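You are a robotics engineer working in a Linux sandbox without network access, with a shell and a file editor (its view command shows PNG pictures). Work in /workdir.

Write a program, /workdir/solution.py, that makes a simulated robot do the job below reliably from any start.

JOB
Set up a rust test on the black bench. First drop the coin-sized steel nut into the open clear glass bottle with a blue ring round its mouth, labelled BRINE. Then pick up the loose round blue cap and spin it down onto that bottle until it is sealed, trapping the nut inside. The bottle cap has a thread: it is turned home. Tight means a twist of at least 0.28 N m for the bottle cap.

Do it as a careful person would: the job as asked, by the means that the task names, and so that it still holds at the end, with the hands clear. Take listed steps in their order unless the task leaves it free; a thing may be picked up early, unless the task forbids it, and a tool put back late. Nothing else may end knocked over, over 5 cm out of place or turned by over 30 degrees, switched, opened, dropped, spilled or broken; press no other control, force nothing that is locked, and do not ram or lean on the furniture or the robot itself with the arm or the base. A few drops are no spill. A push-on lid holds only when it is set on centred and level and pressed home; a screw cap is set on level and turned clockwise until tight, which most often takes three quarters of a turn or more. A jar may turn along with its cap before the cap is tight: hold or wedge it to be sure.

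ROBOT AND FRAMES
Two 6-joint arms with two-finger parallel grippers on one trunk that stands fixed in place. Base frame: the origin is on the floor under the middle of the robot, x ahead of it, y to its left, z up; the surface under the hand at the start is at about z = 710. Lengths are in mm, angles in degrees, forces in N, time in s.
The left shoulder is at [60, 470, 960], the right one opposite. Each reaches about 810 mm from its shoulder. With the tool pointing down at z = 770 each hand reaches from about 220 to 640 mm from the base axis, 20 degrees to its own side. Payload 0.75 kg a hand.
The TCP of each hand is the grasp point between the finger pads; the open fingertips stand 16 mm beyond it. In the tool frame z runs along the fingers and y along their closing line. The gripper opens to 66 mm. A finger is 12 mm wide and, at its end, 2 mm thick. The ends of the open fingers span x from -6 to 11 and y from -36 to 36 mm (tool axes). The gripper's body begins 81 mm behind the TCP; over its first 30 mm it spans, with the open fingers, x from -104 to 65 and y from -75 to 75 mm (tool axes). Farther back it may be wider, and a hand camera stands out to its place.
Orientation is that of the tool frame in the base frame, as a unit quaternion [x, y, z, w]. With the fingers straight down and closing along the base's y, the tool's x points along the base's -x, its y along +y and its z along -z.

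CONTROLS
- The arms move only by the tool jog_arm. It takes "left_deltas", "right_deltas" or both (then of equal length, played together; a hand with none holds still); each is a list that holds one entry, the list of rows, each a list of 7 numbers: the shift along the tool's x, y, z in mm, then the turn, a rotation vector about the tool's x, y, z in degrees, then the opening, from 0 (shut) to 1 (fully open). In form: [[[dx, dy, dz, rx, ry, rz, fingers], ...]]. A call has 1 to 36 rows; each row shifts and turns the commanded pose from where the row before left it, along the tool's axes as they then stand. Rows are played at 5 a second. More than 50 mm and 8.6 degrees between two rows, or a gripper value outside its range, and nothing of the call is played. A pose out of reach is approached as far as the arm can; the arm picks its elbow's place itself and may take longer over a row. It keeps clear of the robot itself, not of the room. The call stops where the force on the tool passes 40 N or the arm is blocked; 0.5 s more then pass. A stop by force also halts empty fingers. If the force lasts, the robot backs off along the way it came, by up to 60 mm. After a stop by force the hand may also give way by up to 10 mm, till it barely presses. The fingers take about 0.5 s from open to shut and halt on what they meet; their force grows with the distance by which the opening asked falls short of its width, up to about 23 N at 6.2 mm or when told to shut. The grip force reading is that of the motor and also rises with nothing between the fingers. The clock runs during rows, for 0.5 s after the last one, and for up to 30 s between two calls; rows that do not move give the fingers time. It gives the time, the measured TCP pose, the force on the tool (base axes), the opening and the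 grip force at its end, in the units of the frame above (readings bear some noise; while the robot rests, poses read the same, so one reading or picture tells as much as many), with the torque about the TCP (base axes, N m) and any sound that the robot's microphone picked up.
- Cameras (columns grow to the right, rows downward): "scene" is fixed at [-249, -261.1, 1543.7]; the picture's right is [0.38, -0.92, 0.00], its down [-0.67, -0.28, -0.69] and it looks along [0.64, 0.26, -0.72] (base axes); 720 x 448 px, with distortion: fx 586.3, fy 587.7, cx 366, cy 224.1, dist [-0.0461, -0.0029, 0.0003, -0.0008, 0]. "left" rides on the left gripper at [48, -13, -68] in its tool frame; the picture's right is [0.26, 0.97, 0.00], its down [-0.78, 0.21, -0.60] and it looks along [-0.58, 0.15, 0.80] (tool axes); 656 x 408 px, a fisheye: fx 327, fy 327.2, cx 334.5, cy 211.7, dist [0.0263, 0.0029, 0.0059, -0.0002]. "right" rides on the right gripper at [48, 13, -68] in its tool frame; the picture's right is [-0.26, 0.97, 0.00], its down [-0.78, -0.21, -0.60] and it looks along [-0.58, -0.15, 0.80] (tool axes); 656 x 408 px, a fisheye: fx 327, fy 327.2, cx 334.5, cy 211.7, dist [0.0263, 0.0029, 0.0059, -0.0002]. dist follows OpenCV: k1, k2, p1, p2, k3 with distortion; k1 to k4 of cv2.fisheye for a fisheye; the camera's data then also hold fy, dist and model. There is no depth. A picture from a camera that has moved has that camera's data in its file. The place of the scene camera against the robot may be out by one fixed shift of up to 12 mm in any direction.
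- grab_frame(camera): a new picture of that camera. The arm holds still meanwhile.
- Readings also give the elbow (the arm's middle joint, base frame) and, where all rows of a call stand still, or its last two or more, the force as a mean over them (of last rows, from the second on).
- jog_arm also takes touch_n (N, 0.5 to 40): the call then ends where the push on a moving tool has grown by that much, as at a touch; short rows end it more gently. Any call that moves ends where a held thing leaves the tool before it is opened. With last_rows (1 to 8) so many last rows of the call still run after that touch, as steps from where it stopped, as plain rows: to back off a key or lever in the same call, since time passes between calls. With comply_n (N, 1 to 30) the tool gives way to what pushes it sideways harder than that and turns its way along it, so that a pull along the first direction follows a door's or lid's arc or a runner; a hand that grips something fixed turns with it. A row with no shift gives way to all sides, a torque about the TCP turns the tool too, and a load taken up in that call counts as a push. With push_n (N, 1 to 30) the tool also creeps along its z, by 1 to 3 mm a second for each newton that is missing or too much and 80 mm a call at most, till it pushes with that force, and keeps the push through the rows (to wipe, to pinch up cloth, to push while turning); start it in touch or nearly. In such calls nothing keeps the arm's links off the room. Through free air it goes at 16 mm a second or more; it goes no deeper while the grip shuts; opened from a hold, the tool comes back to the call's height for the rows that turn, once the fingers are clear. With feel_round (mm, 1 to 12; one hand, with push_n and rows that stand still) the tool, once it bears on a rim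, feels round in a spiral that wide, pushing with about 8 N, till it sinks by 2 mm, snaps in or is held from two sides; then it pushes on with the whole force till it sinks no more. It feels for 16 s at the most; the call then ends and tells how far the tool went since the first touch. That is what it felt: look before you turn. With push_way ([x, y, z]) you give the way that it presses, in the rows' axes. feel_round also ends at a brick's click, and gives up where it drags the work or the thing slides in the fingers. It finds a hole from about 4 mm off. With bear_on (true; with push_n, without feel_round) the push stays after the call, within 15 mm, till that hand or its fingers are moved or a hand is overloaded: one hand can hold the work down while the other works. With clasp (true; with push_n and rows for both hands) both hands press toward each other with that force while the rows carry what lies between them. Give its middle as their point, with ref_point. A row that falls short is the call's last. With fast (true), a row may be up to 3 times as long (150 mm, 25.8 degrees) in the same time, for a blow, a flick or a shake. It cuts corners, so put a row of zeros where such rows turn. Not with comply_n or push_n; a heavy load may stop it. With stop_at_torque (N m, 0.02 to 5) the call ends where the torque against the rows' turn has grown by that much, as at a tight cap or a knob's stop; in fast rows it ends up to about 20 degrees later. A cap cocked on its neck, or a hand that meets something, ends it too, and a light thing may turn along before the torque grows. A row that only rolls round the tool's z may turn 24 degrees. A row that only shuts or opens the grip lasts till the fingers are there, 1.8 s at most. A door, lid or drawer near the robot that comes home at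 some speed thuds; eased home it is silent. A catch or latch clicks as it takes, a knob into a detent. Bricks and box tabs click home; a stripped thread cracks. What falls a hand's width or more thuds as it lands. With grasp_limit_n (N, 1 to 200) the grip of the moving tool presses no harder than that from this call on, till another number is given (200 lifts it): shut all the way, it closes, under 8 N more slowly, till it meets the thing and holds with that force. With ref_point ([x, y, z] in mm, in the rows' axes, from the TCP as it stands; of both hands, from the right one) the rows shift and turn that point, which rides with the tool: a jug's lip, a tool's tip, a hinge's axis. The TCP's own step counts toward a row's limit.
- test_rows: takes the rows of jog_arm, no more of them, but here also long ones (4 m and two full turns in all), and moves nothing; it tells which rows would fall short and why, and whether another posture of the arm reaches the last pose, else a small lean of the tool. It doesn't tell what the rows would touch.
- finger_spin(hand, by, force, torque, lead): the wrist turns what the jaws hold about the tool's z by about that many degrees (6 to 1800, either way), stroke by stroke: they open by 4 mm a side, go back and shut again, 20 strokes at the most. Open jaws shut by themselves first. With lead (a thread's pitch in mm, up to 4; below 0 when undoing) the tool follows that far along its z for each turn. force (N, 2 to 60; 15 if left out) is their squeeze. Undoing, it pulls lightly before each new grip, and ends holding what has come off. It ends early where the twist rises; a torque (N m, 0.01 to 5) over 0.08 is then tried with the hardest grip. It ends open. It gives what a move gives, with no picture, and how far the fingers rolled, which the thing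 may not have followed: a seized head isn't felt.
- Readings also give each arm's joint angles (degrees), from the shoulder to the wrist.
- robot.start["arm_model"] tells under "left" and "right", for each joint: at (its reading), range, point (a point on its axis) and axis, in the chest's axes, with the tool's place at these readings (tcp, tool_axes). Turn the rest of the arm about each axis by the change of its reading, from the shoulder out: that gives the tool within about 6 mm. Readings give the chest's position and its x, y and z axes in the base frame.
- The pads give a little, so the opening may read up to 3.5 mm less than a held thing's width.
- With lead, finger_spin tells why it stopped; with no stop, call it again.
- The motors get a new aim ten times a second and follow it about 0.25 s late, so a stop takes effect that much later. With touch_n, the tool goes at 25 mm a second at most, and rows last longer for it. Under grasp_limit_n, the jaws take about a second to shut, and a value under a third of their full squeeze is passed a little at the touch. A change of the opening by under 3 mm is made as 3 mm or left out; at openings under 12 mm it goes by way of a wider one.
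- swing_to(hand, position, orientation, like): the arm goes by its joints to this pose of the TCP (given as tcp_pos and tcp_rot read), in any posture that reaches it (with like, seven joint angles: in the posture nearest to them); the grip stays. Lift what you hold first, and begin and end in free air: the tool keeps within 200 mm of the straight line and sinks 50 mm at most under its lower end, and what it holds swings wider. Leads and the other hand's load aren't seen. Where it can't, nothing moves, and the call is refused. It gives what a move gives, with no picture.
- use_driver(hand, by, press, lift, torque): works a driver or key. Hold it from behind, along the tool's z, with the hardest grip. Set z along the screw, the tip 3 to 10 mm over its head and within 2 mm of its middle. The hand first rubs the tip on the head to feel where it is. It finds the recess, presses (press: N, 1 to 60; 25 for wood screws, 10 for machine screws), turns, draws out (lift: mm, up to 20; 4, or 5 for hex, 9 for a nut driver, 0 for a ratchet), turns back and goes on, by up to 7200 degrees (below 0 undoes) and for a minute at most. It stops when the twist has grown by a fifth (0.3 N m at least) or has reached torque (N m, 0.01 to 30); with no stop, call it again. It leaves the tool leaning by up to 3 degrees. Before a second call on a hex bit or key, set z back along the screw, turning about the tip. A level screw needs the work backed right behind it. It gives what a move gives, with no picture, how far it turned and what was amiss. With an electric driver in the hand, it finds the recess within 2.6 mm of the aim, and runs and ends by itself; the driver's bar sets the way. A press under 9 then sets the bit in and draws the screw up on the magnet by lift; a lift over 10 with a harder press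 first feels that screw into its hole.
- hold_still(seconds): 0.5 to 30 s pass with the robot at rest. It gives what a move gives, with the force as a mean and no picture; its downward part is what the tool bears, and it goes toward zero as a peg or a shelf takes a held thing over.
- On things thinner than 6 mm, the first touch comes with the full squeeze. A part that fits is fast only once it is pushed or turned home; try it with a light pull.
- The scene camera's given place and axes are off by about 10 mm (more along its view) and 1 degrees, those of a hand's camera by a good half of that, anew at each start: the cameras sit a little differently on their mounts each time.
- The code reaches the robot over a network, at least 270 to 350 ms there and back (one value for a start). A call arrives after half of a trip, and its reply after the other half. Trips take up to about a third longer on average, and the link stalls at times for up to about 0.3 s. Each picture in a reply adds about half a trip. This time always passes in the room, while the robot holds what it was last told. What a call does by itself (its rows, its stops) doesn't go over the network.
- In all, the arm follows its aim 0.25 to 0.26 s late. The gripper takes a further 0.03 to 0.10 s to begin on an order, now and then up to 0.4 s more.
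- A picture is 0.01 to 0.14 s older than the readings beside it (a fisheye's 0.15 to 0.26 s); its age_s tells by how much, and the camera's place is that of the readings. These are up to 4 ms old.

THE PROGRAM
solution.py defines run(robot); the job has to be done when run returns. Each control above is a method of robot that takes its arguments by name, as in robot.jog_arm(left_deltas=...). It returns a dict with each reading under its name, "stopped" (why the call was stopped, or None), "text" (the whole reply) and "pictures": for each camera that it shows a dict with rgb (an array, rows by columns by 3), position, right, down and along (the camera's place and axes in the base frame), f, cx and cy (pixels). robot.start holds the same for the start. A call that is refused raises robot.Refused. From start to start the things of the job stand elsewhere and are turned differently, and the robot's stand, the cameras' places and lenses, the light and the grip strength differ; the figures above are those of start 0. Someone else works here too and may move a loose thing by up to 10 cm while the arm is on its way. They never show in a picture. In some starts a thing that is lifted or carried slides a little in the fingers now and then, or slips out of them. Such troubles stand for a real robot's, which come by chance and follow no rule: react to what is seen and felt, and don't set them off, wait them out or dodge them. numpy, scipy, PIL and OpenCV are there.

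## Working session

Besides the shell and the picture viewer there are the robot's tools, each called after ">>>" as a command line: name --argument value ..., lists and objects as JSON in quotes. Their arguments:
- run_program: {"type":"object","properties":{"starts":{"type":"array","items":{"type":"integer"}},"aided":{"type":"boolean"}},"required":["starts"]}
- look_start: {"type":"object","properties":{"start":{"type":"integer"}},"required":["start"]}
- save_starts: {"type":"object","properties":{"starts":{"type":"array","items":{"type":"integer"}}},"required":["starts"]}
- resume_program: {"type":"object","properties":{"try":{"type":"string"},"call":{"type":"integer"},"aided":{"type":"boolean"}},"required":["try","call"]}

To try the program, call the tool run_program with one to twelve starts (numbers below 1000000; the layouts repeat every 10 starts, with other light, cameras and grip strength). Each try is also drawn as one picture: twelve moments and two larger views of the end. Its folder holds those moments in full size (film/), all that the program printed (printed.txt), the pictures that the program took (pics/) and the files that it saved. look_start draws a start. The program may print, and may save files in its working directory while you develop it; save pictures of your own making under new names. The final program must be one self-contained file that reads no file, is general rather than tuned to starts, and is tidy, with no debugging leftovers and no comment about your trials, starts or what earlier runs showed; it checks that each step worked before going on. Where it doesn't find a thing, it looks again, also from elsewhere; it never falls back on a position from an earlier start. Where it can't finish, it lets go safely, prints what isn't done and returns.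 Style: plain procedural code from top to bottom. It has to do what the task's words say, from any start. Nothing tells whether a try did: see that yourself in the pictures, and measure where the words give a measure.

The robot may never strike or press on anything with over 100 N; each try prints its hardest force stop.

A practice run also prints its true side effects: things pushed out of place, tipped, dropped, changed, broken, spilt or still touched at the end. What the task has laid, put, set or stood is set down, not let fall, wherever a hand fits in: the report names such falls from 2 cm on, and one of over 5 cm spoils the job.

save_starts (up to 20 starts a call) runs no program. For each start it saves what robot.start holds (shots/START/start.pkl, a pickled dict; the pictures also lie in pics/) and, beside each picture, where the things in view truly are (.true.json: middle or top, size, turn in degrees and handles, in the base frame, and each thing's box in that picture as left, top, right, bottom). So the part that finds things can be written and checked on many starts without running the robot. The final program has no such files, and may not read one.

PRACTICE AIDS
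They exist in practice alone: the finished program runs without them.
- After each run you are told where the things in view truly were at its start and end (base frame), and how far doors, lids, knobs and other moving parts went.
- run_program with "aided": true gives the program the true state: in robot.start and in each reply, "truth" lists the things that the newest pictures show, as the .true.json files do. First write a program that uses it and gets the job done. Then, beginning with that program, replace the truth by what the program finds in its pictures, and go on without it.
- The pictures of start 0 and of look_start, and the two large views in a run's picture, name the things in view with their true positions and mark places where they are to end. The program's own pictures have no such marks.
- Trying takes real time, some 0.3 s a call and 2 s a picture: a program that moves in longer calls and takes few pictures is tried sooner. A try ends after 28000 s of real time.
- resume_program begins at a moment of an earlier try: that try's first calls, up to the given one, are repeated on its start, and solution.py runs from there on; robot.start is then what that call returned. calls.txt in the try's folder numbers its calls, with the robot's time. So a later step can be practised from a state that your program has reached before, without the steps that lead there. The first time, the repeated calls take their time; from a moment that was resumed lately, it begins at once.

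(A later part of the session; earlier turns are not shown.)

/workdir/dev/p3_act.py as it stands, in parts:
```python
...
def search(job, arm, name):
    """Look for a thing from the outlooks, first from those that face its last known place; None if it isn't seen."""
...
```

```bash
cd /workdir; cat > dev/nt.py <<'E'
import sys,re
for l in open(sys.argv[1]+'/notes.txt'):
    l=l.rstrip()
    l=re.sub(r'np\.\w+\((-?[\d.]+|inf)\)',lambda m:'%.1f'%float(m.group(1)),l).replace('np.True_','T').replace('np.False_','F')
    l=re.sub(r'(\d\.\d\d)\d+',r'\1',l); l=re.sub(r' +',' ',l)
    if len(sys.argv)>2 and not re.search(sys.argv[2],l): continue
    print(l[:210])
E
python3 dev/nt.py runs/022_start5
```

```text
left [-0.42 0.55 -0.07 1.94 -0. -0.11 0.38 1.1 0.4 -0.14 -0.37 2.05 -3.19 -0.51 -0.37 -0.74 0.03]
right [-0.2 -0.28 -0.35 0.24 1.07 2.26 -0.38 -1.1 -4.86 0.26 0.23 7.28 0.57 -9.24 -0.68 0.66 0.08]
nut [ 410.55 -126.44 718. 5.66]
cap [300.01 168.49 726. -0. 0. 20.97 13.65]
bottle [428.92 -12.17 834.75 -0. 0. 20.79 1.46]
MARK cal call 85
plan nut (33.1, 'right', 185.7, 24, T)
 gripped nut [ 405. -126.72 725.33] [ 404.72 -127.59 728.56] 15.3
 nut over False [428.94 -11.65 834.75 -0. 0. 20.64 1.46]
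 nut over True [428.7 -11.8 834.75 -0. 0. 20.5 1.44]
 sunken 0.84
TRUTH nut t=294 ('nut', ([431.0, -5.0, 718.0], 56.0, 0, [714.0, 722.0])) ('bottle cap', ([300.0, 170.0, 718.0], -90.0, 0, [710.0, 726.0])) ('lab bottle', ([430.0, -10.0, 780.0], 106.0, 0, [710.0, 850.0]))
MARK nut call 134
plan cap (27.7, 'left', -80.0, -20, T)
 gripped cap [297.94 173.86 727.42] [298.83 172.95 728.59] 40.3
 held [ 0.13 -1.18 0. -0. -0. 20.62 14.36] 0.83 274
 held [ 0.74 0.32 -0.86 -0.61 -1.29 20.62 14.36] 0.83 286
 bring False [ 0.74 0.32 -0.86] [-0.61 -1.29 0. ] [428.47 -11.36 834.75 -0. 0. 20.43 1.4 ] [430.51 -12.09 899.46]
 held [-0.01 0.08 0.03 -0.26 -0.27 20.62 14.36] 0.70 223
 bring True [ 0.73 0.4 -0.83] [-0.87 -1.56 -0. ] [428.44 -11.32 834.75 -0. 0. 20.43 1.4 ] [427.99 -11.14 868.72]
MARK over call 177
 touch [428.4 -11.46 866.9 ]
 pushed [432.07 -15.05 864.9 ] [0.8, -2.2, 11.9]
 wiggled [432.61 -15.82 864.62] [10.8, -14.2, 8.7]
 wiggled [434.03 -14.43 864.69] [-10.0, 18.6, 3.8]
 felt [434.74 -15.08 864.53] None [-6.5, 14.0, 7.7]
 started [434.74 -15.08 864.53] [-6.5, 14.0, 7.7]
 seated None [434.74 -15.74 864.54]
 held [ 0.6 -0.07 0.49 -0.37 0.86 20.62 14.36] 0.79 270
 bring False [ 1.32 0.34 -0.33] [-1.24 -0.71 -0.01] [432.4 -11.18 834.75 -0. 0. 20.44 1.4 ] [428.45 -12.43 899.47]
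 held [-0.08 0.09 0.33 -0.06 0.62 20.62 14.36] 0.79 219
 bring True [1.23 0.44 0. ] [-1.3 -0.08 -0.02] [432.67 -11.25 834.75 -0. 0. 20.57 1.5 ] [433.16 -12.64 872.61]
 held [ 0.13 0.02 -0.13 0.09 -0.06 20.62 14.36] 0.75 219
 bring True [ 1.37 0.46 -0.13] [-1.21 -0.15 -0.02] [432.53 -11.24 834.75 0. 0. 20.56 1.5 ] [432.68 -11.22 870.86]
MARK over call 216
 touch [432.99 -11.03 865.19]
 pushed [432.22 -10.72 860.81] [4.9, -6.9, 5.0]
 wiggled [434.1 -9.69 856.26] [14.3, -20.1, 1.1]
 pressed [432.85 -8.44 856.13] [3.9, -7.4, 2.6]
 started [430.6 -9.29 855.76] [-14.9, 17.1, 1.9]
 seated 39.57 [432.16 -9.72 855.82]
TRUTH on t=495 ('nut', ([440.0, -13.0, 718.0], 18.0, 0, [714.0, 722.0])) ('bottle cap', ([435.0, -9.0, 848.0], -85.0, 0, [840.0, 856.0])) ('lab bottle', ([435.0, -9.0, 780.0], 69.0, 0, [710.0, 850.0]))
MARK on call 233
turn plan (38.2, 'right', 110.0, -26, 80, -52.0)
 hold width 61.6
MARK held call 261
 turned 15 twist -0.13 [434.81 -11.66 854.94] [15.9, 11.5, 3.2] 40.6 | holder [423.5, -16.4, 814.9] [3.9, -2.0, 20.9] -0.03 61.6
 turned 32 twist -0.14 [434.18 -11.52 854.66] [14.4, 12.8, 2.5] 40.6 | holder [423.5, -16.4, 814.9] [3.0, -2.1, 20.9] -0.06 61.6
 turned 48 twist -0.20 [433.97 -11.41 854.5 ] [12.7, 13.1, 3.6] 40.6 | holder [423.5, -16.4, 814.9] [3.0, -2.6, 20.4] 0.03 61.6
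 turned 64 twist -0.29 [433.72 -11.19 854.54] [-2.5, -4.0, 0.6] 40.6 | holder [423.4, -16.5, 815.0] [2.5, -3.0, 21.8] -0.06 61.6
 turned 80 twist -0.25 [433.73 -11.02 854.24] [-10.8, -16.7, 1.1] 40.6 | holder [423.4, -16.5, 814.9] [2.7, -1.3, 20.8] -0.1 61.6
stroke 119.63 False
 turned 16 twist 0.08 [434.65 -12.64 855.21] [18.9, 15.4, 2.1] 40.3 | holder [423.3, -16.4, 815.0] [1.5, -0.8, 21.6] -0.11 61.4
 turned 31 twist 0.16 [434.26 -12.37 854.82] [13.4, 10.5, 4.7] 40.3 | holder [423.4, -16.4, 814.9] [2.0, -2.7, 20.6] -0.13 61.4
 turned 46 twist 0.09 [433.5 -12.41 854.8 ] [2.5, 0.7, -0.9] 40.3 | holder [423.3, -16.4, 815.0] [1.8, -1.2, 21.3] 0.0 61.4
 turned 62 twist 0.04 [432.98 -11.92 854.55] [10.2, 11.5, 1.2] 40.3 | holder [423.3, -16.4, 815.0] [2.7, -2.3, 22.2] 0.0 61.4
 turned 78 twist 0.09 [432.82 -11.69 854.47] [-10.8, -15.1, 1.5] 40.3 | holder [423.3, -16.4, 815.0] [2.2, -1.5, 22.0] -0.08 61.4
stroke 197.67 False
 turned 15 twist 0.08 [434.74 -12.96 856.57] [9.2, 6.0, 3.5] 40.3 | holder [423.4, -16.2, 815.0] [2.1, -1.1, 22.2] 0.02 61.4
 turned 31 twist 0.16 [433.84 -12.83 856.49] [13.3, 11.9, 2.6] 40.3 | holder [423.4, -16.2, 815.0] [1.6, -0.2, 22.0] -0.08 61.4
 turned 46 twist 0.09 [433.43 -12.46 856.45] [10.5, 11.7, 4.0] 40.3 | holder [423.6, -16.1, 815.0] [2.2, -0.7, 22.7] -0.01 61.4
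 turned 62 twist 0.09 [432.58 -12.24 855.99] [-1.1, -1.9, -1.2] 40.3 | holder [423.4, -16.3, 815.0] [1.8, -0.7, 22.5] -0.08 61.4
 turned 77 twist 0.34 [432.38 -11.47 856.08] [-12.2, -18.3, 1.3] 40.3 | holder [423.3, -16.3, 815.0] [0.8, -0.9, 22.1] -0.41 61.4
 turned 80 twist 0.26 [432.2 -11.41 856.03] [-9.5, -16.7, 0.1] 40.3 | holder [423.3, -16.3, 815.0] [0.7, 0.7, 22.2] -0.47 61.4
stroke 277.83 False
 turned 15 twist 0.33 [435.27 -17.47 856.23] [13.9, 4.9, 6.7] 38.5 | holder [423.7, -16.2, 815.2] [1.4, 0.8, 22.7] -0.41 61.1
 turned 25 twist 0.17 [435.72 -18.88 856.77] [5.3, -1.2, 8.0] 35.9 | holder [425.6, -14.9, 815.3] [-0.1, 2.9, 24.1] -0.23 61.1
 turned 40 twist 0.11 [435.24 -18.11 858.05] [7.1, 1.9, 10.2] 29.9 | holder [428.7, -12.3, 816.9] [0.1, 4.4, 24.2] -0.15 60.6
 turned 54 twist 0.07 [434.21 -20.36 852.53] stopped in row 7 (right hand): the held thing left the tool; the commanded pose is now the measured one [-5.6, -8.2, -1.2] 0.0 | holder [432.7, -10.4, 821.5] [-3.2, 
 turned 70 twist -0.03 [433.86 -20.99 852.49] [-8.3, -12.6, 0.5] 0.0 | holder [433.7, -11.2, 827.4] [-2.0, 2.9, 5.0] -0.01 49.1
 turned 80 twist -0.02 [433.92 -21.44 852.59] [-12.9, -19.7, 0.9] 0.0 | holder [434.0, -11.6, 828.4] [-2.6, 3.6, 3.5] -0.05 47.6
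stroke 357.94 False
 turned 14 twist 0.32 [441.75 -14.39 857.1 ] [15.9, 9.5, 4.2] 38.5 | holder [431.8, -15.7, 835.4] [-3.9, 3.4, 9.8] -0.32 38.0
 turned 25 twist 0.17 [443.38 -15.85 857.86] [14.3, 6.1, 7.0] 35.9 | holder [434.8, -13.5, 835.9] [-3.0, 4.7, 8.9] -0.41 38.2
 turned 41 twist -0.07 [443.9 -16.39 858.95] [12.5, 5.4, 8.1] 28.1 | holder [440.2, -9.6, 836.0] [-1.2, 5.8, 9.5] -0.12 38.7
 turned 54 twist 0.07 [439.73 -15.87 854.79] stopped in row 5 (right hand): the held thing left the tool; the commanded pose is now the measured one [-2.6, -2.2, 0.6] 0.0 | holder [444.9, -6.1, 836.4] [1.3, -1.
 turned 70 twist -0.07 [441.07 -17.72 855.03] [-6.0, -9.2, 0.9] 0.0 | holder [444.7, -6.2, 836.5] [0.3, -0.6, -1.3] 0.01 38.2
 turned 80 twist -0.05 [440.21 -18.19 856.72] [-12.1, -18.0, -0.4] 0.0 | holder [444.6, -6.3, 836.5] [1.3, -2.0, -1.2] 0.07 38.2
stroke 438.04 False
FAIL Unfinished('the cap is no longer on the bottle') Traceback (most recent call last):
 File "<string>", line 27, in rest
 File "p3_act", line 581, in screw_cap_down
<run_path>.Unfinished: the cap is no longer on the bottle

TRUTH end t=815 ('nut', ([439.0, -19.0, 718.0], 29.0, 0, [714.0, 722.0])) ('bottle cap', ([428.0, -38.0, 845.0], 27.0, 0, [837.0, 853.0])) ('lab bottle', ([428.0, -38.0, 780.0], 63.0, 0, [710.0, 850.0]))
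```

View /workdir/runs/022_start5/film.png

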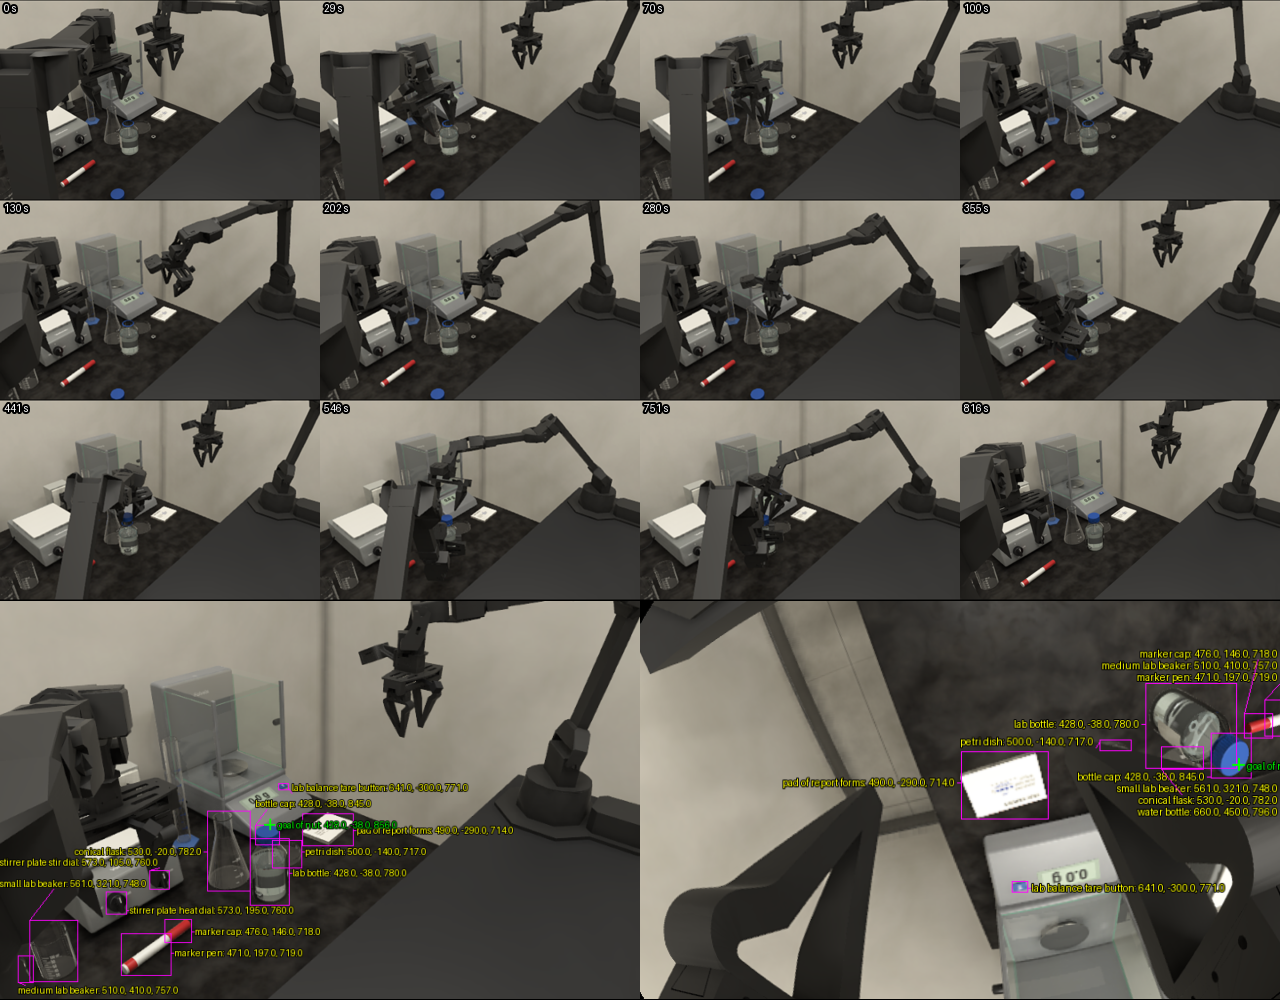

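```bash
cd /workdir; python3 dev/nt.py runs/022_start6 | cut -c1-175; echo; python3 dev/nt.py runs/022_start3 'plan|grip|nut over|sunk|TRUTH|touch|push|wigg|felt|seated|stroke|hold w|BLOCK|bring' | cut -c1-170
```

```text
left [-0.17 0.36 0.34 -0.46 2.01 -4.03 0.7 0.25 1.24 -0. -0.36 -1.03 2.83 4. 0.52 -0.05 0.09]
right [ 0.23 -0.52 -0.09 0.58 0.62 0.16 -0.7 -0.25 -3.95 -0.04 0.1 -2.2 -1.72 -6.81 0.31 0.63 0.02]
nut [ 446.03 -182.21 718. 23.69]
cap [344.39 122. 726. -0. 0. 20.99 13.45]
bottle [426.84 18.53 834.75 -0. -0. 20.71 1.46]
MARK cal call 81
plan nut (22.3, 'right', 143.7, 12, T)
 gripped nut [ 443.99 -178.2 725.79] [ 443.83 -180.68 728.4 ] 15.3
 nut over False [426.4 19.19 834.75 -0. 0. 20.64 1.43]
 nut over True [426.46 19.01 834.75 0. 0. 20.59 1.47]
 sunken 0.86
TRUTH nut t=273 ('nut', ([429.0, 16.0, 718.0], 58.0, 0, [714.0, 722.0])) ('bottle cap', ([350.0, 120.0, 718.0], -90.0, 0, [710.0, 726.0])) ('lab bottle', ([432.0, 16.0, 780.0]
MARK nut call 121
plan cap (18.5, 'left', -70.0, -14, T)
 gripped cap [342.55 126.18 727.5 ] [343.14 125.17 728.48] 40.0
 held [-0.31 -0.16 0. -0. -0. 20.93 14.47] 0.83 305
 held [ 0.84 0.17 -1.76 -0.33 -0.88 20.93 14.47] 0.79 255
 bring False [ 0.84 0.17 -1.76] [-0.33 -0.88 -0. ] [427.36 19.31 834.75 0. -0. 20.76 1.47] [426.7 20.78 893.44]
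 held [ 0.29 0.02 -0.54 -0.3 -0.76 20.93 14.47] 0.75 229
 bring True [ 1.14 0.18 -2.3 ] [-0.63 -1.64 -0. ] [427.26 19.16 834.75 0. -0. 20.75 1.47] [427.01 19.19 868.58]
MARK over call 163
 touch [427.47 19.56 865.87]
 pushed [426.68 18.08 855.91] [-6.2, 8.0, 2.9]
 pressed [426.89 17.48 854.7 ] [8.9, -11.9, 13.4]
 started [426.01 18.25 854.04] [7.4, -9.9, 5.2]
 seated 39.69 [425.94 18.47 854.14]
TRUTH on t=388 ('nut', ([429.0, 17.0, 718.0], 56.0, 0, [714.0, 722.0])) ('bottle cap', ([430.0, 16.0, 848.0], -86.0, 0, [840.0, 856.0])) ('lab bottle', ([430.0, 16.0, 780.0], 
MARK on call 180
turn plan (28.4, 'left', -20.0, -14, 80, 63.3)
 hold width 61.4
MARK held call 205
 turned 16 twist -0.06 [423.44 20.4 855.31] [3.8, -6.5, 0.3] 40.6 | holder [423.4, 12.7, 814.1] [2.0, 1.7, 20.5] -0.22 61.4
 turned 32 twist -0.11 [423.8 20.57 855.2 ] [-0.4, -0.6, 0.7] 40.6 | holder [423.3, 12.7, 814.1] [2.3, 0.4, 21.0] -0.17 61.4
 turned 48 twist -0.11 [424.05 21.19 854.58] [-13.6, 14.4, 0.6] 40.6 | holder [423.3, 12.7, 814.1] [2.3, 1.3, 20.9] -0.04 61.4
 turned 64 twist -0.14 [424.95 21.3 854.68] [-14.8, 16.6, 0.3] 40.6 | holder [423.3, 12.7, 814.1] [2.4, 1.5, 22.0] -0.03 61.4
 turned 80 twist -0.10 [425.42 21.38 854.48] [-14.8, 15.9, -0.7] 40.6 | holder [423.3, 12.7, 814.1] [2.0, 1.7, 21.4] -0.02 61.4
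stroke 119.40 False
 turned 15 twist 0.13 [424.18 19.52 855.78] [10.3, -13.8, 5.5] 40.6 | holder [423.5, 12.5, 814.1] [1.4, 1.3, 22.1] -0.12 61.4
 turned 31 twist 0.08 [424.09 19.91 855.73] [11.5, -13.4, 4.0] 40.6 | holder [423.4, 12.6, 814.2] [1.0, 1.3, 22.1] -0.04 61.4
 turned 47 twist 0.20 [424.12 20.22 855.63] [-13.8, 16.2, 0.1] 40.6 | holder [423.3, 12.7, 814.2] [0.6, 0.3, 22.3] -0.08 61.4
 turned 61 twist 0.17 [424.59 20.25 855.4 ] [-12.9, 16.7, 0.5] 40.6 | holder [423.2, 12.7, 814.2] [1.4, 0.1, 23.2] -0.07 61.4
 turned 75 twist 0.19 [424.92 20.23 855.2 ] [-14.1, 15.7, 0.0] 40.6 | holder [423.2, 12.7, 814.2] [0.4, 0.6, 22.4] -0.05 61.4
 turned 80 twist 0.23 [425.09 20.05 855.12] [-15.2, 18.2, 0.9] 40.6 | holder [423.2, 12.7, 814.2] [1.2, 1.1, 22.5] 0.05 61.4
stroke 199.13 False
 turned 15 twist 0.08 [423.23 20.29 855.77] [1.8, -3.3, -0.2] 40.3 | holder [423.3, 12.6, 814.2] [0.1, -0.1, 21.9] -0.12 61.4
 turned 31 twist 0.06 [423.48 20.73 855.43] [-3.0, 4.1, -3.1] 40.3 | holder [423.3, 12.6, 814.2] [0.3, 0.2, 22.7] -0.18 61.4
 turned 47 twist 0.10 [423.9 20.92 855.33] [-14.1, 16.1, 1.2] 40.3 | holder [423.3, 12.6, 814.2] [1.2, 0.8, 22.6] -0.06 61.4
 turned 62 twist 0.37 [424.63 21.01 855.13] [4.9, -4.2, 8.1] 40.3 | holder [423.3, 12.5, 814.1] [1.8, 0.0, 22.3] -0.16 61.4
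 turned 70 twist 0.47 [424.87 21.04 855.39] [-5.3, 6.2, 1.7] 40.3 | holder [423.3, 12.6, 814.2] [0.7, -0.1, 22.9] -0.3 61.4
 turned 73 twist 0.85 [425.06 21.21 855.37] [-16.0, 17.1, -0.9] 40.3 | holder [423.3, 12.6, 814.2] [0.2, 0.9, 22.2] -0.65 61.4
stroke 272.24 True
TWIST None
TRUTH tight t=563 ('nut', ([429.0, 16.0, 718.0], 57.0, 0, [714.0, 722.0])) ('bottle cap', ([430.0, 16.0, 845.0], 43.0, 0, [837.0, 853.0])) ('lab bottle', ([430.0, 16.0, 780.0]
TRUTH end t=595 ('nut', ([429.0, 17.0, 718.0], 59.0, 0, [714.0, 722.0])) ('bottle cap', ([429.0, 16.0, 845.0], 45.0, 0, [837.0, 853.0])) ('lab bottle', ([429.0, 16.0, 780.0], 

plan nut (23.6, 'right', 23.4, 12, T)
plan nut (33.1, 'right', -16.2, 24, T)
 gripped nut [ 246.62 -108.82 726.3 ] [ 245.93 -109.44 728.56] 15.4
 nut over False [417.89 58.41 834.75 -0. 0. 20.65 1.37]
 nut over True [417.68 58.7 834.75 -0. 0. 20.64 1.41]
 sunken 0.42
 sunken 0.46
 sunken 0.42
TRUTH nut t=613 ('nut', ([427.0, 79.0, 722.0], -170.0, 90, [710.0, 734.0])) ('bottle cap', ([300.0, 170.0, 718.0], -90.0, 0, [710.0, 726.0])) ('lab bottle', ([414.0, 62.0
plan cap (5.1, 'left', -80.0, 0, T)
 gripped cap [305.52 168.48 727.46] [304.99 168.34 727.5 ] 40.4
 bring False [ 0.63 0.14 -1.06] [-0.11 -0.79 0. ] [417.91 59.09 834.75 -0. 0. 20.71 1.42] [417.64 57.83 895.75]
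 bring True [ 0.14 0.25 -0.97] [-0.11 -2.53 0. ] [418.05 59.15 834.75 -0. 0. 20.71 1.42] [417.21 59.73 867.78]
 bring True [-0.15 0.26 -0.86] [-0.07 -3.39 0. ] [418.11 59.26 834.75 -0. 0. 20.71 1.42] [418.23 59.3 870.69]
 touch [418.38 59.72 865.26]
 pushed [419.54 58.69 864.37] [14.6, -16.0, 14.0]
 wiggled [419.98 58.4 861.17] [-13.4, 15.3, -0.3]
 wiggled [417.84 58.85 856.28] [15.6, -19.7, 2.1]
 seated 39.28 [417.9 59.91 855.68]
TRUTH on t=760 ('nut', ([426.0, 77.0, 722.0], -176.0, 90, [710.0, 734.0])) ('bottle cap', ([414.0, 63.0, 848.0], -69.0, 0, [840.0, 856.0])) ('lab bottle', ([414.0, 63.0, 
turn plan (6.4, 'left', 90.0, 0, 280, 56.0)
 hold width 60.6
stroke 319.06 False
stroke 598.98 False
stroke 865.79 True
TRUTH tight t=1076 ('nut', ([426.0, 76.0, 722.0], -176.0, 90, [710.0, 734.0])) ('bottle cap', ([413.0, 62.0, 846.0], -173.0, 0, [838.0, 854.0])) ('lab bottle', ([413.0, 6
TRUTH end t=1114 ('nut', ([427.0, 75.0, 722.0], -176.0, 90, [710.0, 734.0])) ('bottle cap', ([415.0, 61.0, 846.0], -173.0, 0, [838.0, 854.0])) ('lab bottle', ([415.0, 61.
```

```bash
cd /workdir; for s in 0 2 7 9; do echo "== $s"; python3 dev/nt.py runs/022_start$s 'plan|sunk|touch|push|wigg|felt|seated|stroke|hold w|BLOCK|twist 0.[3-9]' | cut -c1-175; python3 dev/nt.py runs/022_start$s TRUTH >/dev/null; grep TRUTH runs/022_start$s/notes.txt | sed "s/.*TRUTH \([a-z]*\).*'lab bottle'/\1/" | tr '\n' ' '; echo; done
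```

```text
== 0
plan nut (0.5, 'right', 22.8, 0, T)
 sunken 0.82
plan cap (18.3, 'right', 80.0, -14, T)
 touch [274.96 -77.52 866.08]
 pushed [274.71 -78.53 855.79] [1.3, 1.9, 12.4]
 seated 39.59 [274.35 -77.8 855.41]
turn plan (6.2, 'right', -160.0, 0, 280, -98.7)
 hold width 62.1
 turned 220 twist 0.43 [274.98 -79.31 853.7 ] [-1.6, -1.9, -0.1] 40.3 | holder [296.2, -74.8, 834.6] [-0.3, -0.1, 21.8] -0.24 62.1
 turned 225 twist 0.58 [275.08 -79.21 853.59] [-2.2, -3.0, 1.7] 40.3 | holder [296.3, -74.8, 834.5] [-0.1, 0.6, 22.9] -0.19 62.1
stroke 264.95 True
nut, ([279.0, -83.0, 780.0], 129.0, 0, [710.0, 850.0])) on, ([279.0, -85.0, 780.0], 129.0, 0, [710.0, 850.0])) tight, ([279.0, -85.0, 780.0], 130.0, 0, [710.0, 850.0])) end, ([279.0, -85.0, 780.0], 129.0, 0, [710.0, 850.0])) 
== 2
plan nut (40.2, 'right', 21.2, -24, T)
 sunken 0.84
plan cap (25.5, 'right', 70.0, -20, T)
 touch [ 326.12 -117.06 865.62]
 pushed [ 326.32 -117.28 857.17] [-0.4, -1.5, 11.4]
 seated 39.64 [ 327.05 -117.78 856.28]
turn plan (7.0, 'right', -170.0, 0, 280, -105.9)
 hold width 61.3
 turned 231 twist 0.49 [ 319.93 -109.73 852.99] [3.4, 3.7, 4.6] 40.3 | holder [320.4, -106.3, 820.2] [-0.4, 0.0, 18.2] -0.38 61.3
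 turned 235 twist 0.60 [ 319.84 -109.74 852.97] [-5.2, -5.8, -0.8] 40.3 | holder [320.4, -106.3, 820.3] [0.8, -0.4, 17.5] -0.32 61.3
stroke 275.14 True
nut, ([323.0, -117.0, 780.0], 156.0, 0, [710.0, 850.0])) on, ([316.0, -110.0, 780.0], 140.0, 0, [710.0, 850.0])) tight, ([316.0, -110.0, 780.0], 140.0, 0, [710.0, 850.0])) end, ([315.0, -109.0, 780.0], 146.0, 0, [710.0, 850.0])) 
== 7
plan nut (17.7, 'right', 284.4, 24, T)
plan nut (31.7, 'right', 44.6, -24, T)
 sunken 0.87
plan cap (32.8, 'right', 80.0, -26, T)
 touch [354.99 -88.19 865.47]
 pushed [354.8 -88.08 857.04] [6.0, 4.3, 12.8]
 seated 39.33 [354.74 -89.45 856.41]
turn plan (4.9, 'right', -170.0, 0, 280, -72.5)
 hold width 60.8
 turned 221 twist 0.46 [353.53 -92.48 853.38] [3.0, 3.6, -0.2] 40.6 | holder [348.5, -88.2, 815.1] [1.9, -1.4, 15.7] -0.39 60.8
 turned 225 twist 0.63 [353.33 -92.58 853.38] [-5.7, -7.2, -3.2] 40.6 | holder [348.3, -88.3, 815.1] [0.2, -3.0, 16.1] -0.43 60.8
stroke 264.73 True
nut, ([352.0, -87.0, 780.0], 145.0, 0, [710.0, 850.0])) on, ([351.0, -92.0, 780.0], 143.0, 0, [710.0, 850.0])) tight, ([351.0, -91.0, 780.0], 143.0, 0, [710.0, 850.0])) end, ([351.0, -91.0, 780.0], 146.0, 0, [710.0, 850.0])) 
== 9
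plan nut (8.9, 'right', -6.4, 12, T)
 sunken 0.85
plan cap (40.7, 'left', -80.0, -32, T)
 touch [398.65 -69.89 866.3 ]
 pushed [399.73 -72.75 865.44] [0.8, -4.3, 10.5]
 wiggled [395.81 -77.49 865.54] [7.1, -19.4, 6.2]
 wiggled [400.97 -73.49 865.74] [-4.1, 10.4, 6.6]
 felt [401.9 -73.94 865.21] None [5.5, -17.0, 11.6]
 seated None [401.41 -73.65 865.46]
 touch [398.24 -69.48 865.83]
 pushed [397.79 -69.94 855.34] [-1.6, 0.9, 8.5]
 seated 39.74 [398.37 -70.23 855.02]
turn plan (4.9, 'right', -170.0, 0, 280, -68.0)
 hold width 61.8
 turned 223 twist 0.32 [398.04 -71.27 854.25] [-4.1, -4.7, 3.2] 40.6 | holder [386.6, -73.3, 818.0] [1.2, -1.0, 21.6] -0.15 61.5
 turned 232 twist 0.52 [397.92 -71.18 854.23] [-2.4, -2.0, 3.3] 40.6 | holder [386.5, -73.3, 818.0] [1.0, 0.0, 21.3] -0.33 61.5
 turned 236 twist 0.57 [397.93 -71.07 854.15] [-3.2, -2.9, 3.2] 40.6 | holder [386.6, -73.2, 818.0] [0.4, -0.2, 21.2] -0.4 61.5
stroke 276.10 True
nut, ([398.0, -75.0, 780.0], 15.0, 0, [710.0, 850.0])) on, ([396.0, -75.0, 780.0], 6.0, 0, [710.0, 850.0])) tight, ([396.0, -75.0, 780.0], 6.0, 0, [710.0, 850.0])) end, ([398.0, -75.0, 780.0], 7.0, 0, [710.0, 850.0])) 
```

```bash
cd /workdir; python3 dev/nt.py runs/022_start3 'turned|stroke' | cut -c1-150 | awk 'NR%2==1 || /stroke/'; grep TRUTH runs/022_start3/notes.txt | cut -c1-260
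```

```text
 turned 16 twist 0.11 [417.25 59.2 856.73] [6.9, -8.8, -0.1] 39.8 | holder [404.1, 62.1, 816.4] [2.5, 3.1, 20.4] 0.01 60.6
 turned 47 twist 0.05 [417.35 58.7 858.36] [3.1, -4.2, -3.3] 39.8 | holder [404.1, 62.0, 816.4] [1.6, 3.6, 20.8] 0.04 60.5
 turned 79 twist 0.03 [417.96 58.49 859.18] [4.7, -5.4, -3.3] 39.8 | holder [404.1, 62.0, 816.4] [1.4, 3.1, 20.1] 0.02 60.5
 turned 111 twist 0.02 [417.86 58.19 860.1 ] [2.8, -4.0, -3.2] 39.8 | holder [404.1, 62.0, 816.4] [2.4, 3.0, 21.5] 0.05 60.5
 turned 144 twist 0.04 [417.66 58.3 860.91] [9.5, -13.0, -0.6] 39.8 | holder [404.1, 62.0, 816.4] [1.6, 2.5, 21.7] -0.01 60.5
 turned 176 twist 0.05 [417.56 58.4 860.31] [14.1, -16.5, -0.6] 39.8 | holder [404.1, 61.9, 816.4] [1.3, 2.8, 20.7] -0.03 60.5
 turned 208 twist 0.02 [417.36 58.4 861.93] [7.9, -9.8, 0.3] 39.8 | holder [404.1, 61.9, 816.4] [2.0, 1.8, 21.6] -0.01 60.5
 turned 240 twist 0.05 [417.77 58.21 862.83] [-8.0, 9.0, -5.0] 39.8 | holder [404.1, 61.9, 816.4] [0.4, 2.5, 21.2] 0.05 60.5
 turned 272 twist 0.06 [417.27 58.21 862.83] [7.7, -10.7, 1.0] 39.8 | holder [404.1, 61.9, 816.4] [1.9, 2.2, 21.9] 0.02 60.5
stroke 319.06 False
 turned 31 twist 0.04 [417.22 58.7 856.42] [2.9, -3.6, -0.1] 39.6 | holder [404.2, 61.8, 816.5] [0.2, 0.7, 22.4] 0.0 60.5
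 turned 63 twist 0.03 [417.23 58.49 857.35] [2.3, -1.8, -1.3] 39.6 | holder [404.2, 61.8, 816.5] [0.2, 1.0, 22.7] 0.0 60.5
 turned 96 twist 0.04 [417. 58. 857.83] [0.8, -1.9, -2.5] 39.6 | holder [404.2, 61.8, 816.5] [0.3, 0.7, 22.0] -0.03 60.5
 turned 128 twist 0.06 [416.81 58.59 857.85] [1.0, -0.9, -2.3] 39.6 | holder [404.3, 61.7, 816.5] [0.4, 1.3, 21.8] -0.03 60.5
 turned 160 twist 0.07 [417.21 58.9 858.03] [3.0, -3.4, -1.1] 39.6 | holder [404.2, 61.7, 816.5] [-0.2, 1.3, 22.2] -0.04 60.5
 turned 191 twist 0.03 [417.01 58.91 858.53] [1.0, -1.8, -1.9] 39.6 | holder [404.2, 61.7, 816.5] [0.4, 1.8, 22.5] 0.04 60.5
 turned 224 twist 0.05 [417.32 58.61 858.85] [5.3, -7.6, 0.1] 39.6 | holder [404.2, 61.7, 816.5] [1.4, 0.8, 21.9] 0.01 60.5
 turned 256 twist 0.07 [417.32 58.71 859.04] [6.3, -7.1, 0.4] 39.6 | holder [404.2, 61.7, 816.6] [0.0, 1.4, 22.9] 0.0 60.5
 turned 280 twist 0.01 [417.54 58.81 858.97] [10.7, -13.2, 0.5] 39.6 | holder [404.2, 61.7, 816.6] [0.1, 0.7, 22.8] -0.03 60.5
stroke 598.98 False
 turned 16 twist 0.12 [417.22 58.89 855.93] [1.3, -3.1, 6.6] 39.8 | holder [404.3, 61.7, 816.5] [0.6, 1.4, 22.0] -0.08 60.4
 turned 47 twist 0.10 [417.01 58.68 855.33] [-7.3, 8.6, 2.1] 39.8 | holder [404.3, 61.7, 816.5] [0.2, 0.7, 22.6] -0.04 60.4
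 turned 80 twist 0.07 [417.09 58.99 855.1 ] [-11.1, 11.6, 0.7] 39.8 | holder [404.3, 61.7, 816.6] [0.6, 0.2, 22.3] -0.11 60.4
 turned 111 twist 0.13 [417. 59.29 854.8 ] [-7.5, 9.6, 1.2] 39.8 | holder [404.3, 61.7, 816.6] [-0.6, 1.0, 23.5] -0.03 60.4
 turned 143 twist 0.11 [417.3 59.59 854.29] [-6.2, 7.0, 2.7] 39.8 | holder [404.3, 61.7, 816.6] [0.0, 0.5, 22.6] 0.03 60.4
 turned 176 twist 0.08 [417.5 59.79 853.99] [-7.6, 8.5, 1.4] 39.8 | holder [404.2, 61.7, 816.6] [0.7, -0.3, 22.5] 0.06 60.4
 turned 207 twist 0.05 [417.5 59.4 853.49] [-6.7, 5.8, 0.5] 39.8 | holder [404.2, 61.7, 816.6] [0.5, -0.1, 23.3] 0.02 60.4
 turned 239 twist 0.07 [417.7 59.3 853.1] [4.2, -4.2, 2.2] 39.8 | holder [404.2, 61.8, 816.6] [0.0, 0.3, 22.6] -0.04 60.4
 turned 262 twist 0.53 [417.61 59.39 853.21] [5.8, -9.3, 4.4] 39.8 | holder [404.1, 61.8, 816.6] [-0.1, 0.9, 22.5] -0.4 60.4
stroke 865.79 True
TRUTH nut t=613 ('nut', ([427.0, 79.0, 722.0], -170.0, 90, [710.0, 734.0])) ('bottle cap', ([300.0, 170.0, 718.0], -90.0, 0, [710.0, 726.0])) ('lab bottle', ([414.0, 62.0, 780.0], -101.0, 0, [710.0, 850.0]))
TRUTH on t=760 ('nut', ([426.0, 77.0, 722.0], -176.0, 90, [710.0, 734.0])) ('bottle cap', ([414.0, 63.0, 848.0], -69.0, 0, [840.0, 856.0])) ('lab bottle', ([414.0, 63.0, 780.0], -107.0, 0, [710.0, 850.0]))
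TRUTH tight t=1076 ('nut', ([426.0, 76.0, 722.0], -176.0, 90, [710.0, 734.0])) ('bottle cap', ([413.0, 62.0, 846.0], -173.0, 0, [838.0, 854.0])) ('lab bottle', ([413.0, 62.0, 780.0], -107.0, 0, [710.0, 850.0]))
TRUTH end t=1114 ('nut', ([427.0, 75.0, 722.0], -176.0, 90, [710.0, 734.0])) ('bottle cap', ([415.0, 61.0, 846.0], -173.0, 0, [838.0, 854.0])) ('lab bottle', ([415.0, 61.0, 780.0], -108.0, 0, [710.0, 850.0]))
```

```bash
cd /workdir; cat > dev/t18.py <<'E'
import pickle,sys,numpy as np
from scipy.spatial.transform import Rotation as R
np.set_printoptions(suppress=True,linewidth=200,precision=2,floatmode='fixed',sign=' ')
L=pickle.load(open(sys.argv[1]+'/log.pkl','rb')); h=sys.argv[2]; o_='left' if h=='right' else 'right'
for i,(n,k,o) in list(enumerate(L))[int(sys.argv[3]):int(sys.argv[4])]:
    if n=='grab_frame':
        print(i,'pic',[(t['name'],t['centre'],t['yaw']) for t in o.get('truth',[]) if t['name'] in('bottle cap','lab bottle')]); continue
    if o[h+'_gripper_width']>45: continue
    r=R.from_quat(o[h+'_tcp_rot']).as_matrix(); M=np.array(o[h+'_moment'])
    r2=R.from_quat(o[o_+'_tcp_rot']).as_matrix()
    print(i,'w',o[h+'_gripper_width'],o[h+'_grip_force'],'M',M,'tool',r.T@M,'| holder M',np.array(o[o_+'_moment']),'F',np.array(o[o_+'_force']),'q',np.round(o[h+'_joint angles']).astype(int)[[3,4,5,6]].tolist())
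E
python3 dev/t18.py runs/022_start5 right 261 325; python3 dev/t18.py runs/022_start6 left 205 260; python3 - <<'E'
import pickle
j=pickle.load(open('/workdir/runs/022_start5/job_cal.pkl','rb')); print(j['right']['range'], j['right']['points'])
E
```

```text
right [-0.2 -0.28 -0.35 0.24 1.07 2.26 -0.38 -1.1 -4.86 0.26 0.23 7.28 0.57 -9.24 -0.68 0.66 0.08]
plan nut (33.1, 'right', 185.7, 24, T)
turn plan (38.2, 'right', 110.0, -26, 80, -52.0)
 turned 54 twist 0.07 [434.21 -20.36 852.53] stopped in row 7 (right hand): the held thing left the tool; the commanded pose is now the measured one [-5.6, -8.2, -1.2] 0.0 | holder [432.7, -10.4, 821.5] [-3.2, 
 turned 54 twist 0.07 [439.73 -15.87 854.79] stopped in row 5 (right hand): the held thing left the tool; the commanded pose is now the measured one [-2.6, -2.2, 0.6] 0.0 | holder [444.9, -6.1, 836.4] [1.3, -1.
261 pic [('lab bottle', [435.0, -9.0, 780.0], 69.0), ('bottle cap', [435.0, -9.0, 848.0], -85.0)]
271 w 40.6 32.5 M [ 0.16  0.10 -0.12] tool [ 0.02 -0.18  0.13] | holder M [-0.20 -0.25 -0.11] F [ 3.40 -2.70 21.30] q [58, 26, 66, -78]
272 w 40.6 32.9 M [-0.16  0.79  0.25] tool [-0.83  0.07  0.13] | holder M [-0.15 -0.23 -0.03] F [ 3.90 -2.00 20.90] q [67, 24, 55, -64]
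273 w 40.6 32.6 M [-0.25  0.81  0.21] tool [-0.77  0.38  0.14] | holder M [-0.20 -0.24 -0.06] F [ 3.00 -2.10 20.90] q [74, 19, 46, -45]
274 w 40.6 33.1 M [-0.13  0.80  0.10] tool [-0.64  0.46  0.20] | holder M [-0.12 -0.23  0.03] F [ 3.00 -2.60 20.40] q [78, 9, 40, -21]
275 w 40.6 32.9 M [ 0.84  0.17  0.03] tool [-0.63 -0.51  0.29] | holder M [-0.07 -0.11 -0.06] F [ 2.50 -3.00 21.80] q [78, -4, 39, 6]
276 w 40.6 32.5 M [ 0.85  0.11  0.11] tool [-0.74 -0.36  0.25] | holder M [-0.17 -0.26 -0.10] F [ 2.70 -1.30 20.80] q [76, -15, 42, 31]
285 pic [('lab bottle', [435.0, -9.0, 780.0], 69.0), ('bottle cap', [435.0, -9.0, 847.0], -166.0)]
290 w 40.3 33.3 M [-0.31  0.44  0.22] tool [-0.57  0.12  0.03] | holder M [-0.06 -0.16 -0.14] F [ 1.30 -1.80 21.80] q [59, 26, 65, -78]
291 w 40.3 32.8 M [-0.07  0.22  0.20] tool [-0.29  0.04 -0.08] | holder M [-0.19 -0.15 -0.11] F [ 1.50 -0.80 21.60] q [68, 24, 54, -63]
292 w 40.3 32.6 M [-0.38  0.02  0.14] tool [-0.02  0.37 -0.16] | holder M [-0.08 -0.16 -0.13] F [ 2.00 -2.70 20.60] q [74, 18, 46, -44]
293 w 40.3 33.2 M [ 0.16 -0.33 -0.01] tool [ 0.22 -0.28 -0.09] | holder M [ 0.04 -0.10  0.00] F [ 1.80 -1.20 21.30] q [78, 9, 40, -22]
294 w 40.3 32.8 M [-0.34  0.24  0.01] tool [ 0.03  0.41 -0.04] | holder M [-0.01 -0.12  0.00] F [ 2.70 -2.30 22.20] q [78, -4, 39, 5]
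295 w 40.3 33.0 M [ 0.25 -0.36  0.11] tool [-0.05 -0.44 -0.09] | holder M [-0.02 -0.09 -0.08] F [ 2.20 -1.50 22.00] q [76, -15, 43, 30]
302 pic [('lab bottle', [435.0, -9.0, 780.0], 69.0), ('bottle cap', [435.0, -9.0, 846.0], 115.0)]
308 w 40.3 32.8 M [-0.37  0.20  0.18] tool [-0.37  0.27 -0.03] | holder M [-0.04 -0.10 -0.11] F [ 2.10 -1.20 21.90] q [58, 26, 66, -78]
309 w 40.3 33.5 M [-0.01  0.29  0.23] tool [-0.36 -0.03 -0.08] | holder M [-0.05 -0.05  0.02] F [ 2.10 -1.10 22.20] q [67, 24, 55, -64]
310 w 40.3 33.0 M [-0.24  0.11  0.21] tool [-0.16  0.25 -0.16] | holder M [-0.10 -0.09 -0.08] F [ 1.60 -0.20 22.00] q [74, 19, 46, -46]
311 w 40.3 32.4 M [-0.27  0.17  0.11] tool [-0.09  0.31 -0.09] | holder M [-0.06 -0.08 -0.01] F [ 2.20 -0.70 22.70] q [77, 10, 41, -24]
312 w 40.3 32.8 M [ 0.51 -0.11  0.23] tool [-0.31 -0.47 -0.09] | holder M [ 0.04  0.05 -0.08] F [ 1.80 -0.70 22.50] q [78, -3, 39, 3]
313 w 40.3 33.0 M [ 0.56 -0.10  0.59] tool [-0.61 -0.42 -0.34] | holder M [-0.03 -0.01 -0.41] F [ 0.80 -0.90 22.10] q [76, -14, 42, 27]
314 w 40.3 32.8 M [ 0.75  0.06  0.63] tool [-0.87 -0.36 -0.26] | holder M [-0.04 -0.03 -0.47] F [  0.70   0.70  22.20] q [76, -16, 44, 32]
321 pic [('lab bottle', [435.0, -9.0, 780.0], 69.0), ('bottle cap', [435.0, -9.0, 846.0], 35.0)]
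left [-0.17 0.36 0.34 -0.46 2.01 -4.03 0.7 0.25 1.24 -0. -0.36 -1.03 2.83 4. 0.52 -0.05 0.09]
plan cap (18.5, 'left', -70.0, -14, T)
turn plan (28.4, 'left', -20.0, -14, 80, 63.3)
205 pic [('lab bottle', [430.0, 16.0, 780.0], 74.0), ('bottle cap', [430.0, 16.0, 848.0], -86.0)]
212 w 40.6 26.6 M [ 0.57  0.15  0.11] tool [-0.52  0.30  0.01] | holder M [ 0.49 -0.31 -0.02] F [  1.30   1.30  19.50] q [63, -8, 60, 41]
213 w 40.6 27.1 M [ 0.19 -0.38  0.05] tool [-0.36 -0.22  0.06] | holder M [ 0.38 -0.25 -0.22] F [  2.00   1.70  20.50] q [66, -4, 57, 22]
214 w 40.6 27.2 M [ 0.05 -0.59  0.03] tool [-0.46 -0.36  0.11] | holder M [ 0.29 -0.24 -0.17] F [  2.30   0.40  21.00] q [66, 1, 56, 3]
215 w 40.6 26.8 M [ 0.07 -0.76  0.09] tool [-0.71 -0.27  0.11] | holder M [ 0.36 -0.26 -0.04] F [  2.30   1.30  20.90] q [66, 5, 57, -16]
216 w 40.6 27.3 M [-0.04 -0.83  0.08] tool [-0.80 -0.18  0.14] | holder M [ 0.33 -0.26 -0.03] F [  2.40   1.50  22.00] q [63, 9, 61, -35]
217 w 40.6 26.8 M [-0.15 -0.76  0.11] tool [-0.77 -0.07  0.10] | holder M [ 0.30 -0.27 -0.02] F [  2.00   1.70  21.40] q [58, 12, 65, -53]
224 pic [('lab bottle', [430.0, 16.0, 780.0], 74.0), ('bottle cap', [430.0, 16.0, 847.0], -165.0)]
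231 w 40.6 27.3 M [-0.49 -0.05 -0.09] tool [ 0.47 -0.18 -0.03] | holder M [-0.24  0.01 -0.23] F [  0.60   0.40  23.50] q [64, -8, 60, 42]
232 w 40.6 27.1 M [ 0.03  0.37  0.07] tool [ 0.14  0.33 -0.13] | holder M [ 0.15 -0.11 -0.12] F [  1.40   1.30  22.10] q [66, -4, 57, 24]
233 w 40.6 26.7 M [ 0.28  0.49  0.01] tool [ 0.15  0.54 -0.08] | holder M [ 0.26 -0.21 -0.04] F [  1.00   1.30  22.10] q [67, 1, 56, 4]
234 w 40.6 26.8 M [-0.32  0.29  0.09] tool [ 0.36 -0.15 -0.20] | holder M [ 0.11 -0.12 -0.08] F [  0.60   0.30  22.30] q [66, 6, 57, -16]
235 w 40.6 26.8 M [-0.28  0.29  0.08] tool [ 0.31 -0.20 -0.17] | holder M [ 0.12 -0.16 -0.07] F [  1.40   0.10  23.20] q [64, 10, 60, -32]
236 w 40.6 26.6 M [ 0.01  0.30  0.11] tool [ 0.26  0.01 -0.19] | holder M [ 0.15 -0.17 -0.05] F [  0.40   0.60  22.40] q [60, 12, 64, -48]
237 w 40.6 26.6 M [-0.06  0.35  0.14] tool [ 0.29 -0.09 -0.23] | holder M [ 0.18 -0.19  0.05] F [  1.20   1.10  22.50] q [58, 13, 66, -52]
244 pic [('lab bottle', [430.0, 16.0, 780.0], 74.0), ('bottle cap', [430.0, 16.0, 846.0], 115.0)]
248 w 40.3 27.5 M [ 0.39  0.13  0.04] tool [-0.34  0.23  0.04] | holder M [ 0.27 -0.19  0.03] F [  1.10   0.30  21.70] q [63, -8, 60, 41]
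249 w 40.3 26.9 M [-0.30 -0.23  0.06] tool [ 0.12 -0.36 -0.08] | holder M [ 0.07 -0.07 -0.12] F [ 0.10 -0.10 21.90] q [66, -4, 57, 23]
250 w 40.3 27.5 M [-0.29 -0.20  0.06] tool [ 0.03 -0.35 -0.06] | holder M [ 0.03 -0.08 -0.18] F [  0.30   0.20  22.70] q [67, 1, 56, 4]
251 w 40.3 26.5 M [-0.11 -0.26  0.16] tool [-0.22 -0.22 -0.10] | holder M [ 0.11 -0.16 -0.06] F [  1.20   0.80  22.60] q [66, 6, 57, -16]
252 w 40.3 27.4 M [ 0.55  0.13  0.37] tool [-0.09  0.56 -0.37] | holder M [ 0.25 -0.28 -0.16] F [  1.80   0.00  22.30] q [63, 10, 60, -34]
253 w 40.3 26.7 M [ 0.13 -0.14  0.53] tool [-0.29  0.12 -0.47] | holder M [ 0.11 -0.22 -0.30] F [ 0.70 -0.10 22.90] q [61, 12, 62, -42]
254 w 40.3 26.8 M [-0.21 -0.52  1.04] tool [-0.78 -0.23 -0.85] | holder M [ 0.13 -0.23 -0.65] F [  0.20   0.90  22.20] q [60, 12, 64, -46]
[[-175.  175.]
 [-104.   70.]
 [   2.  178.]
 [-175.  175.]
 [-105.  126.]
 [-175.  175.]] [[  60.  -470.1  911.9]
 [  60.  -470.1  959.9]
 [ 157.9 -341.4 1219.5]
 [ 278.8 -182.4 1229.4]
 [ 339.3 -102.9 1234.4]
 [ 338.5 -104.3 1129.7]]
```

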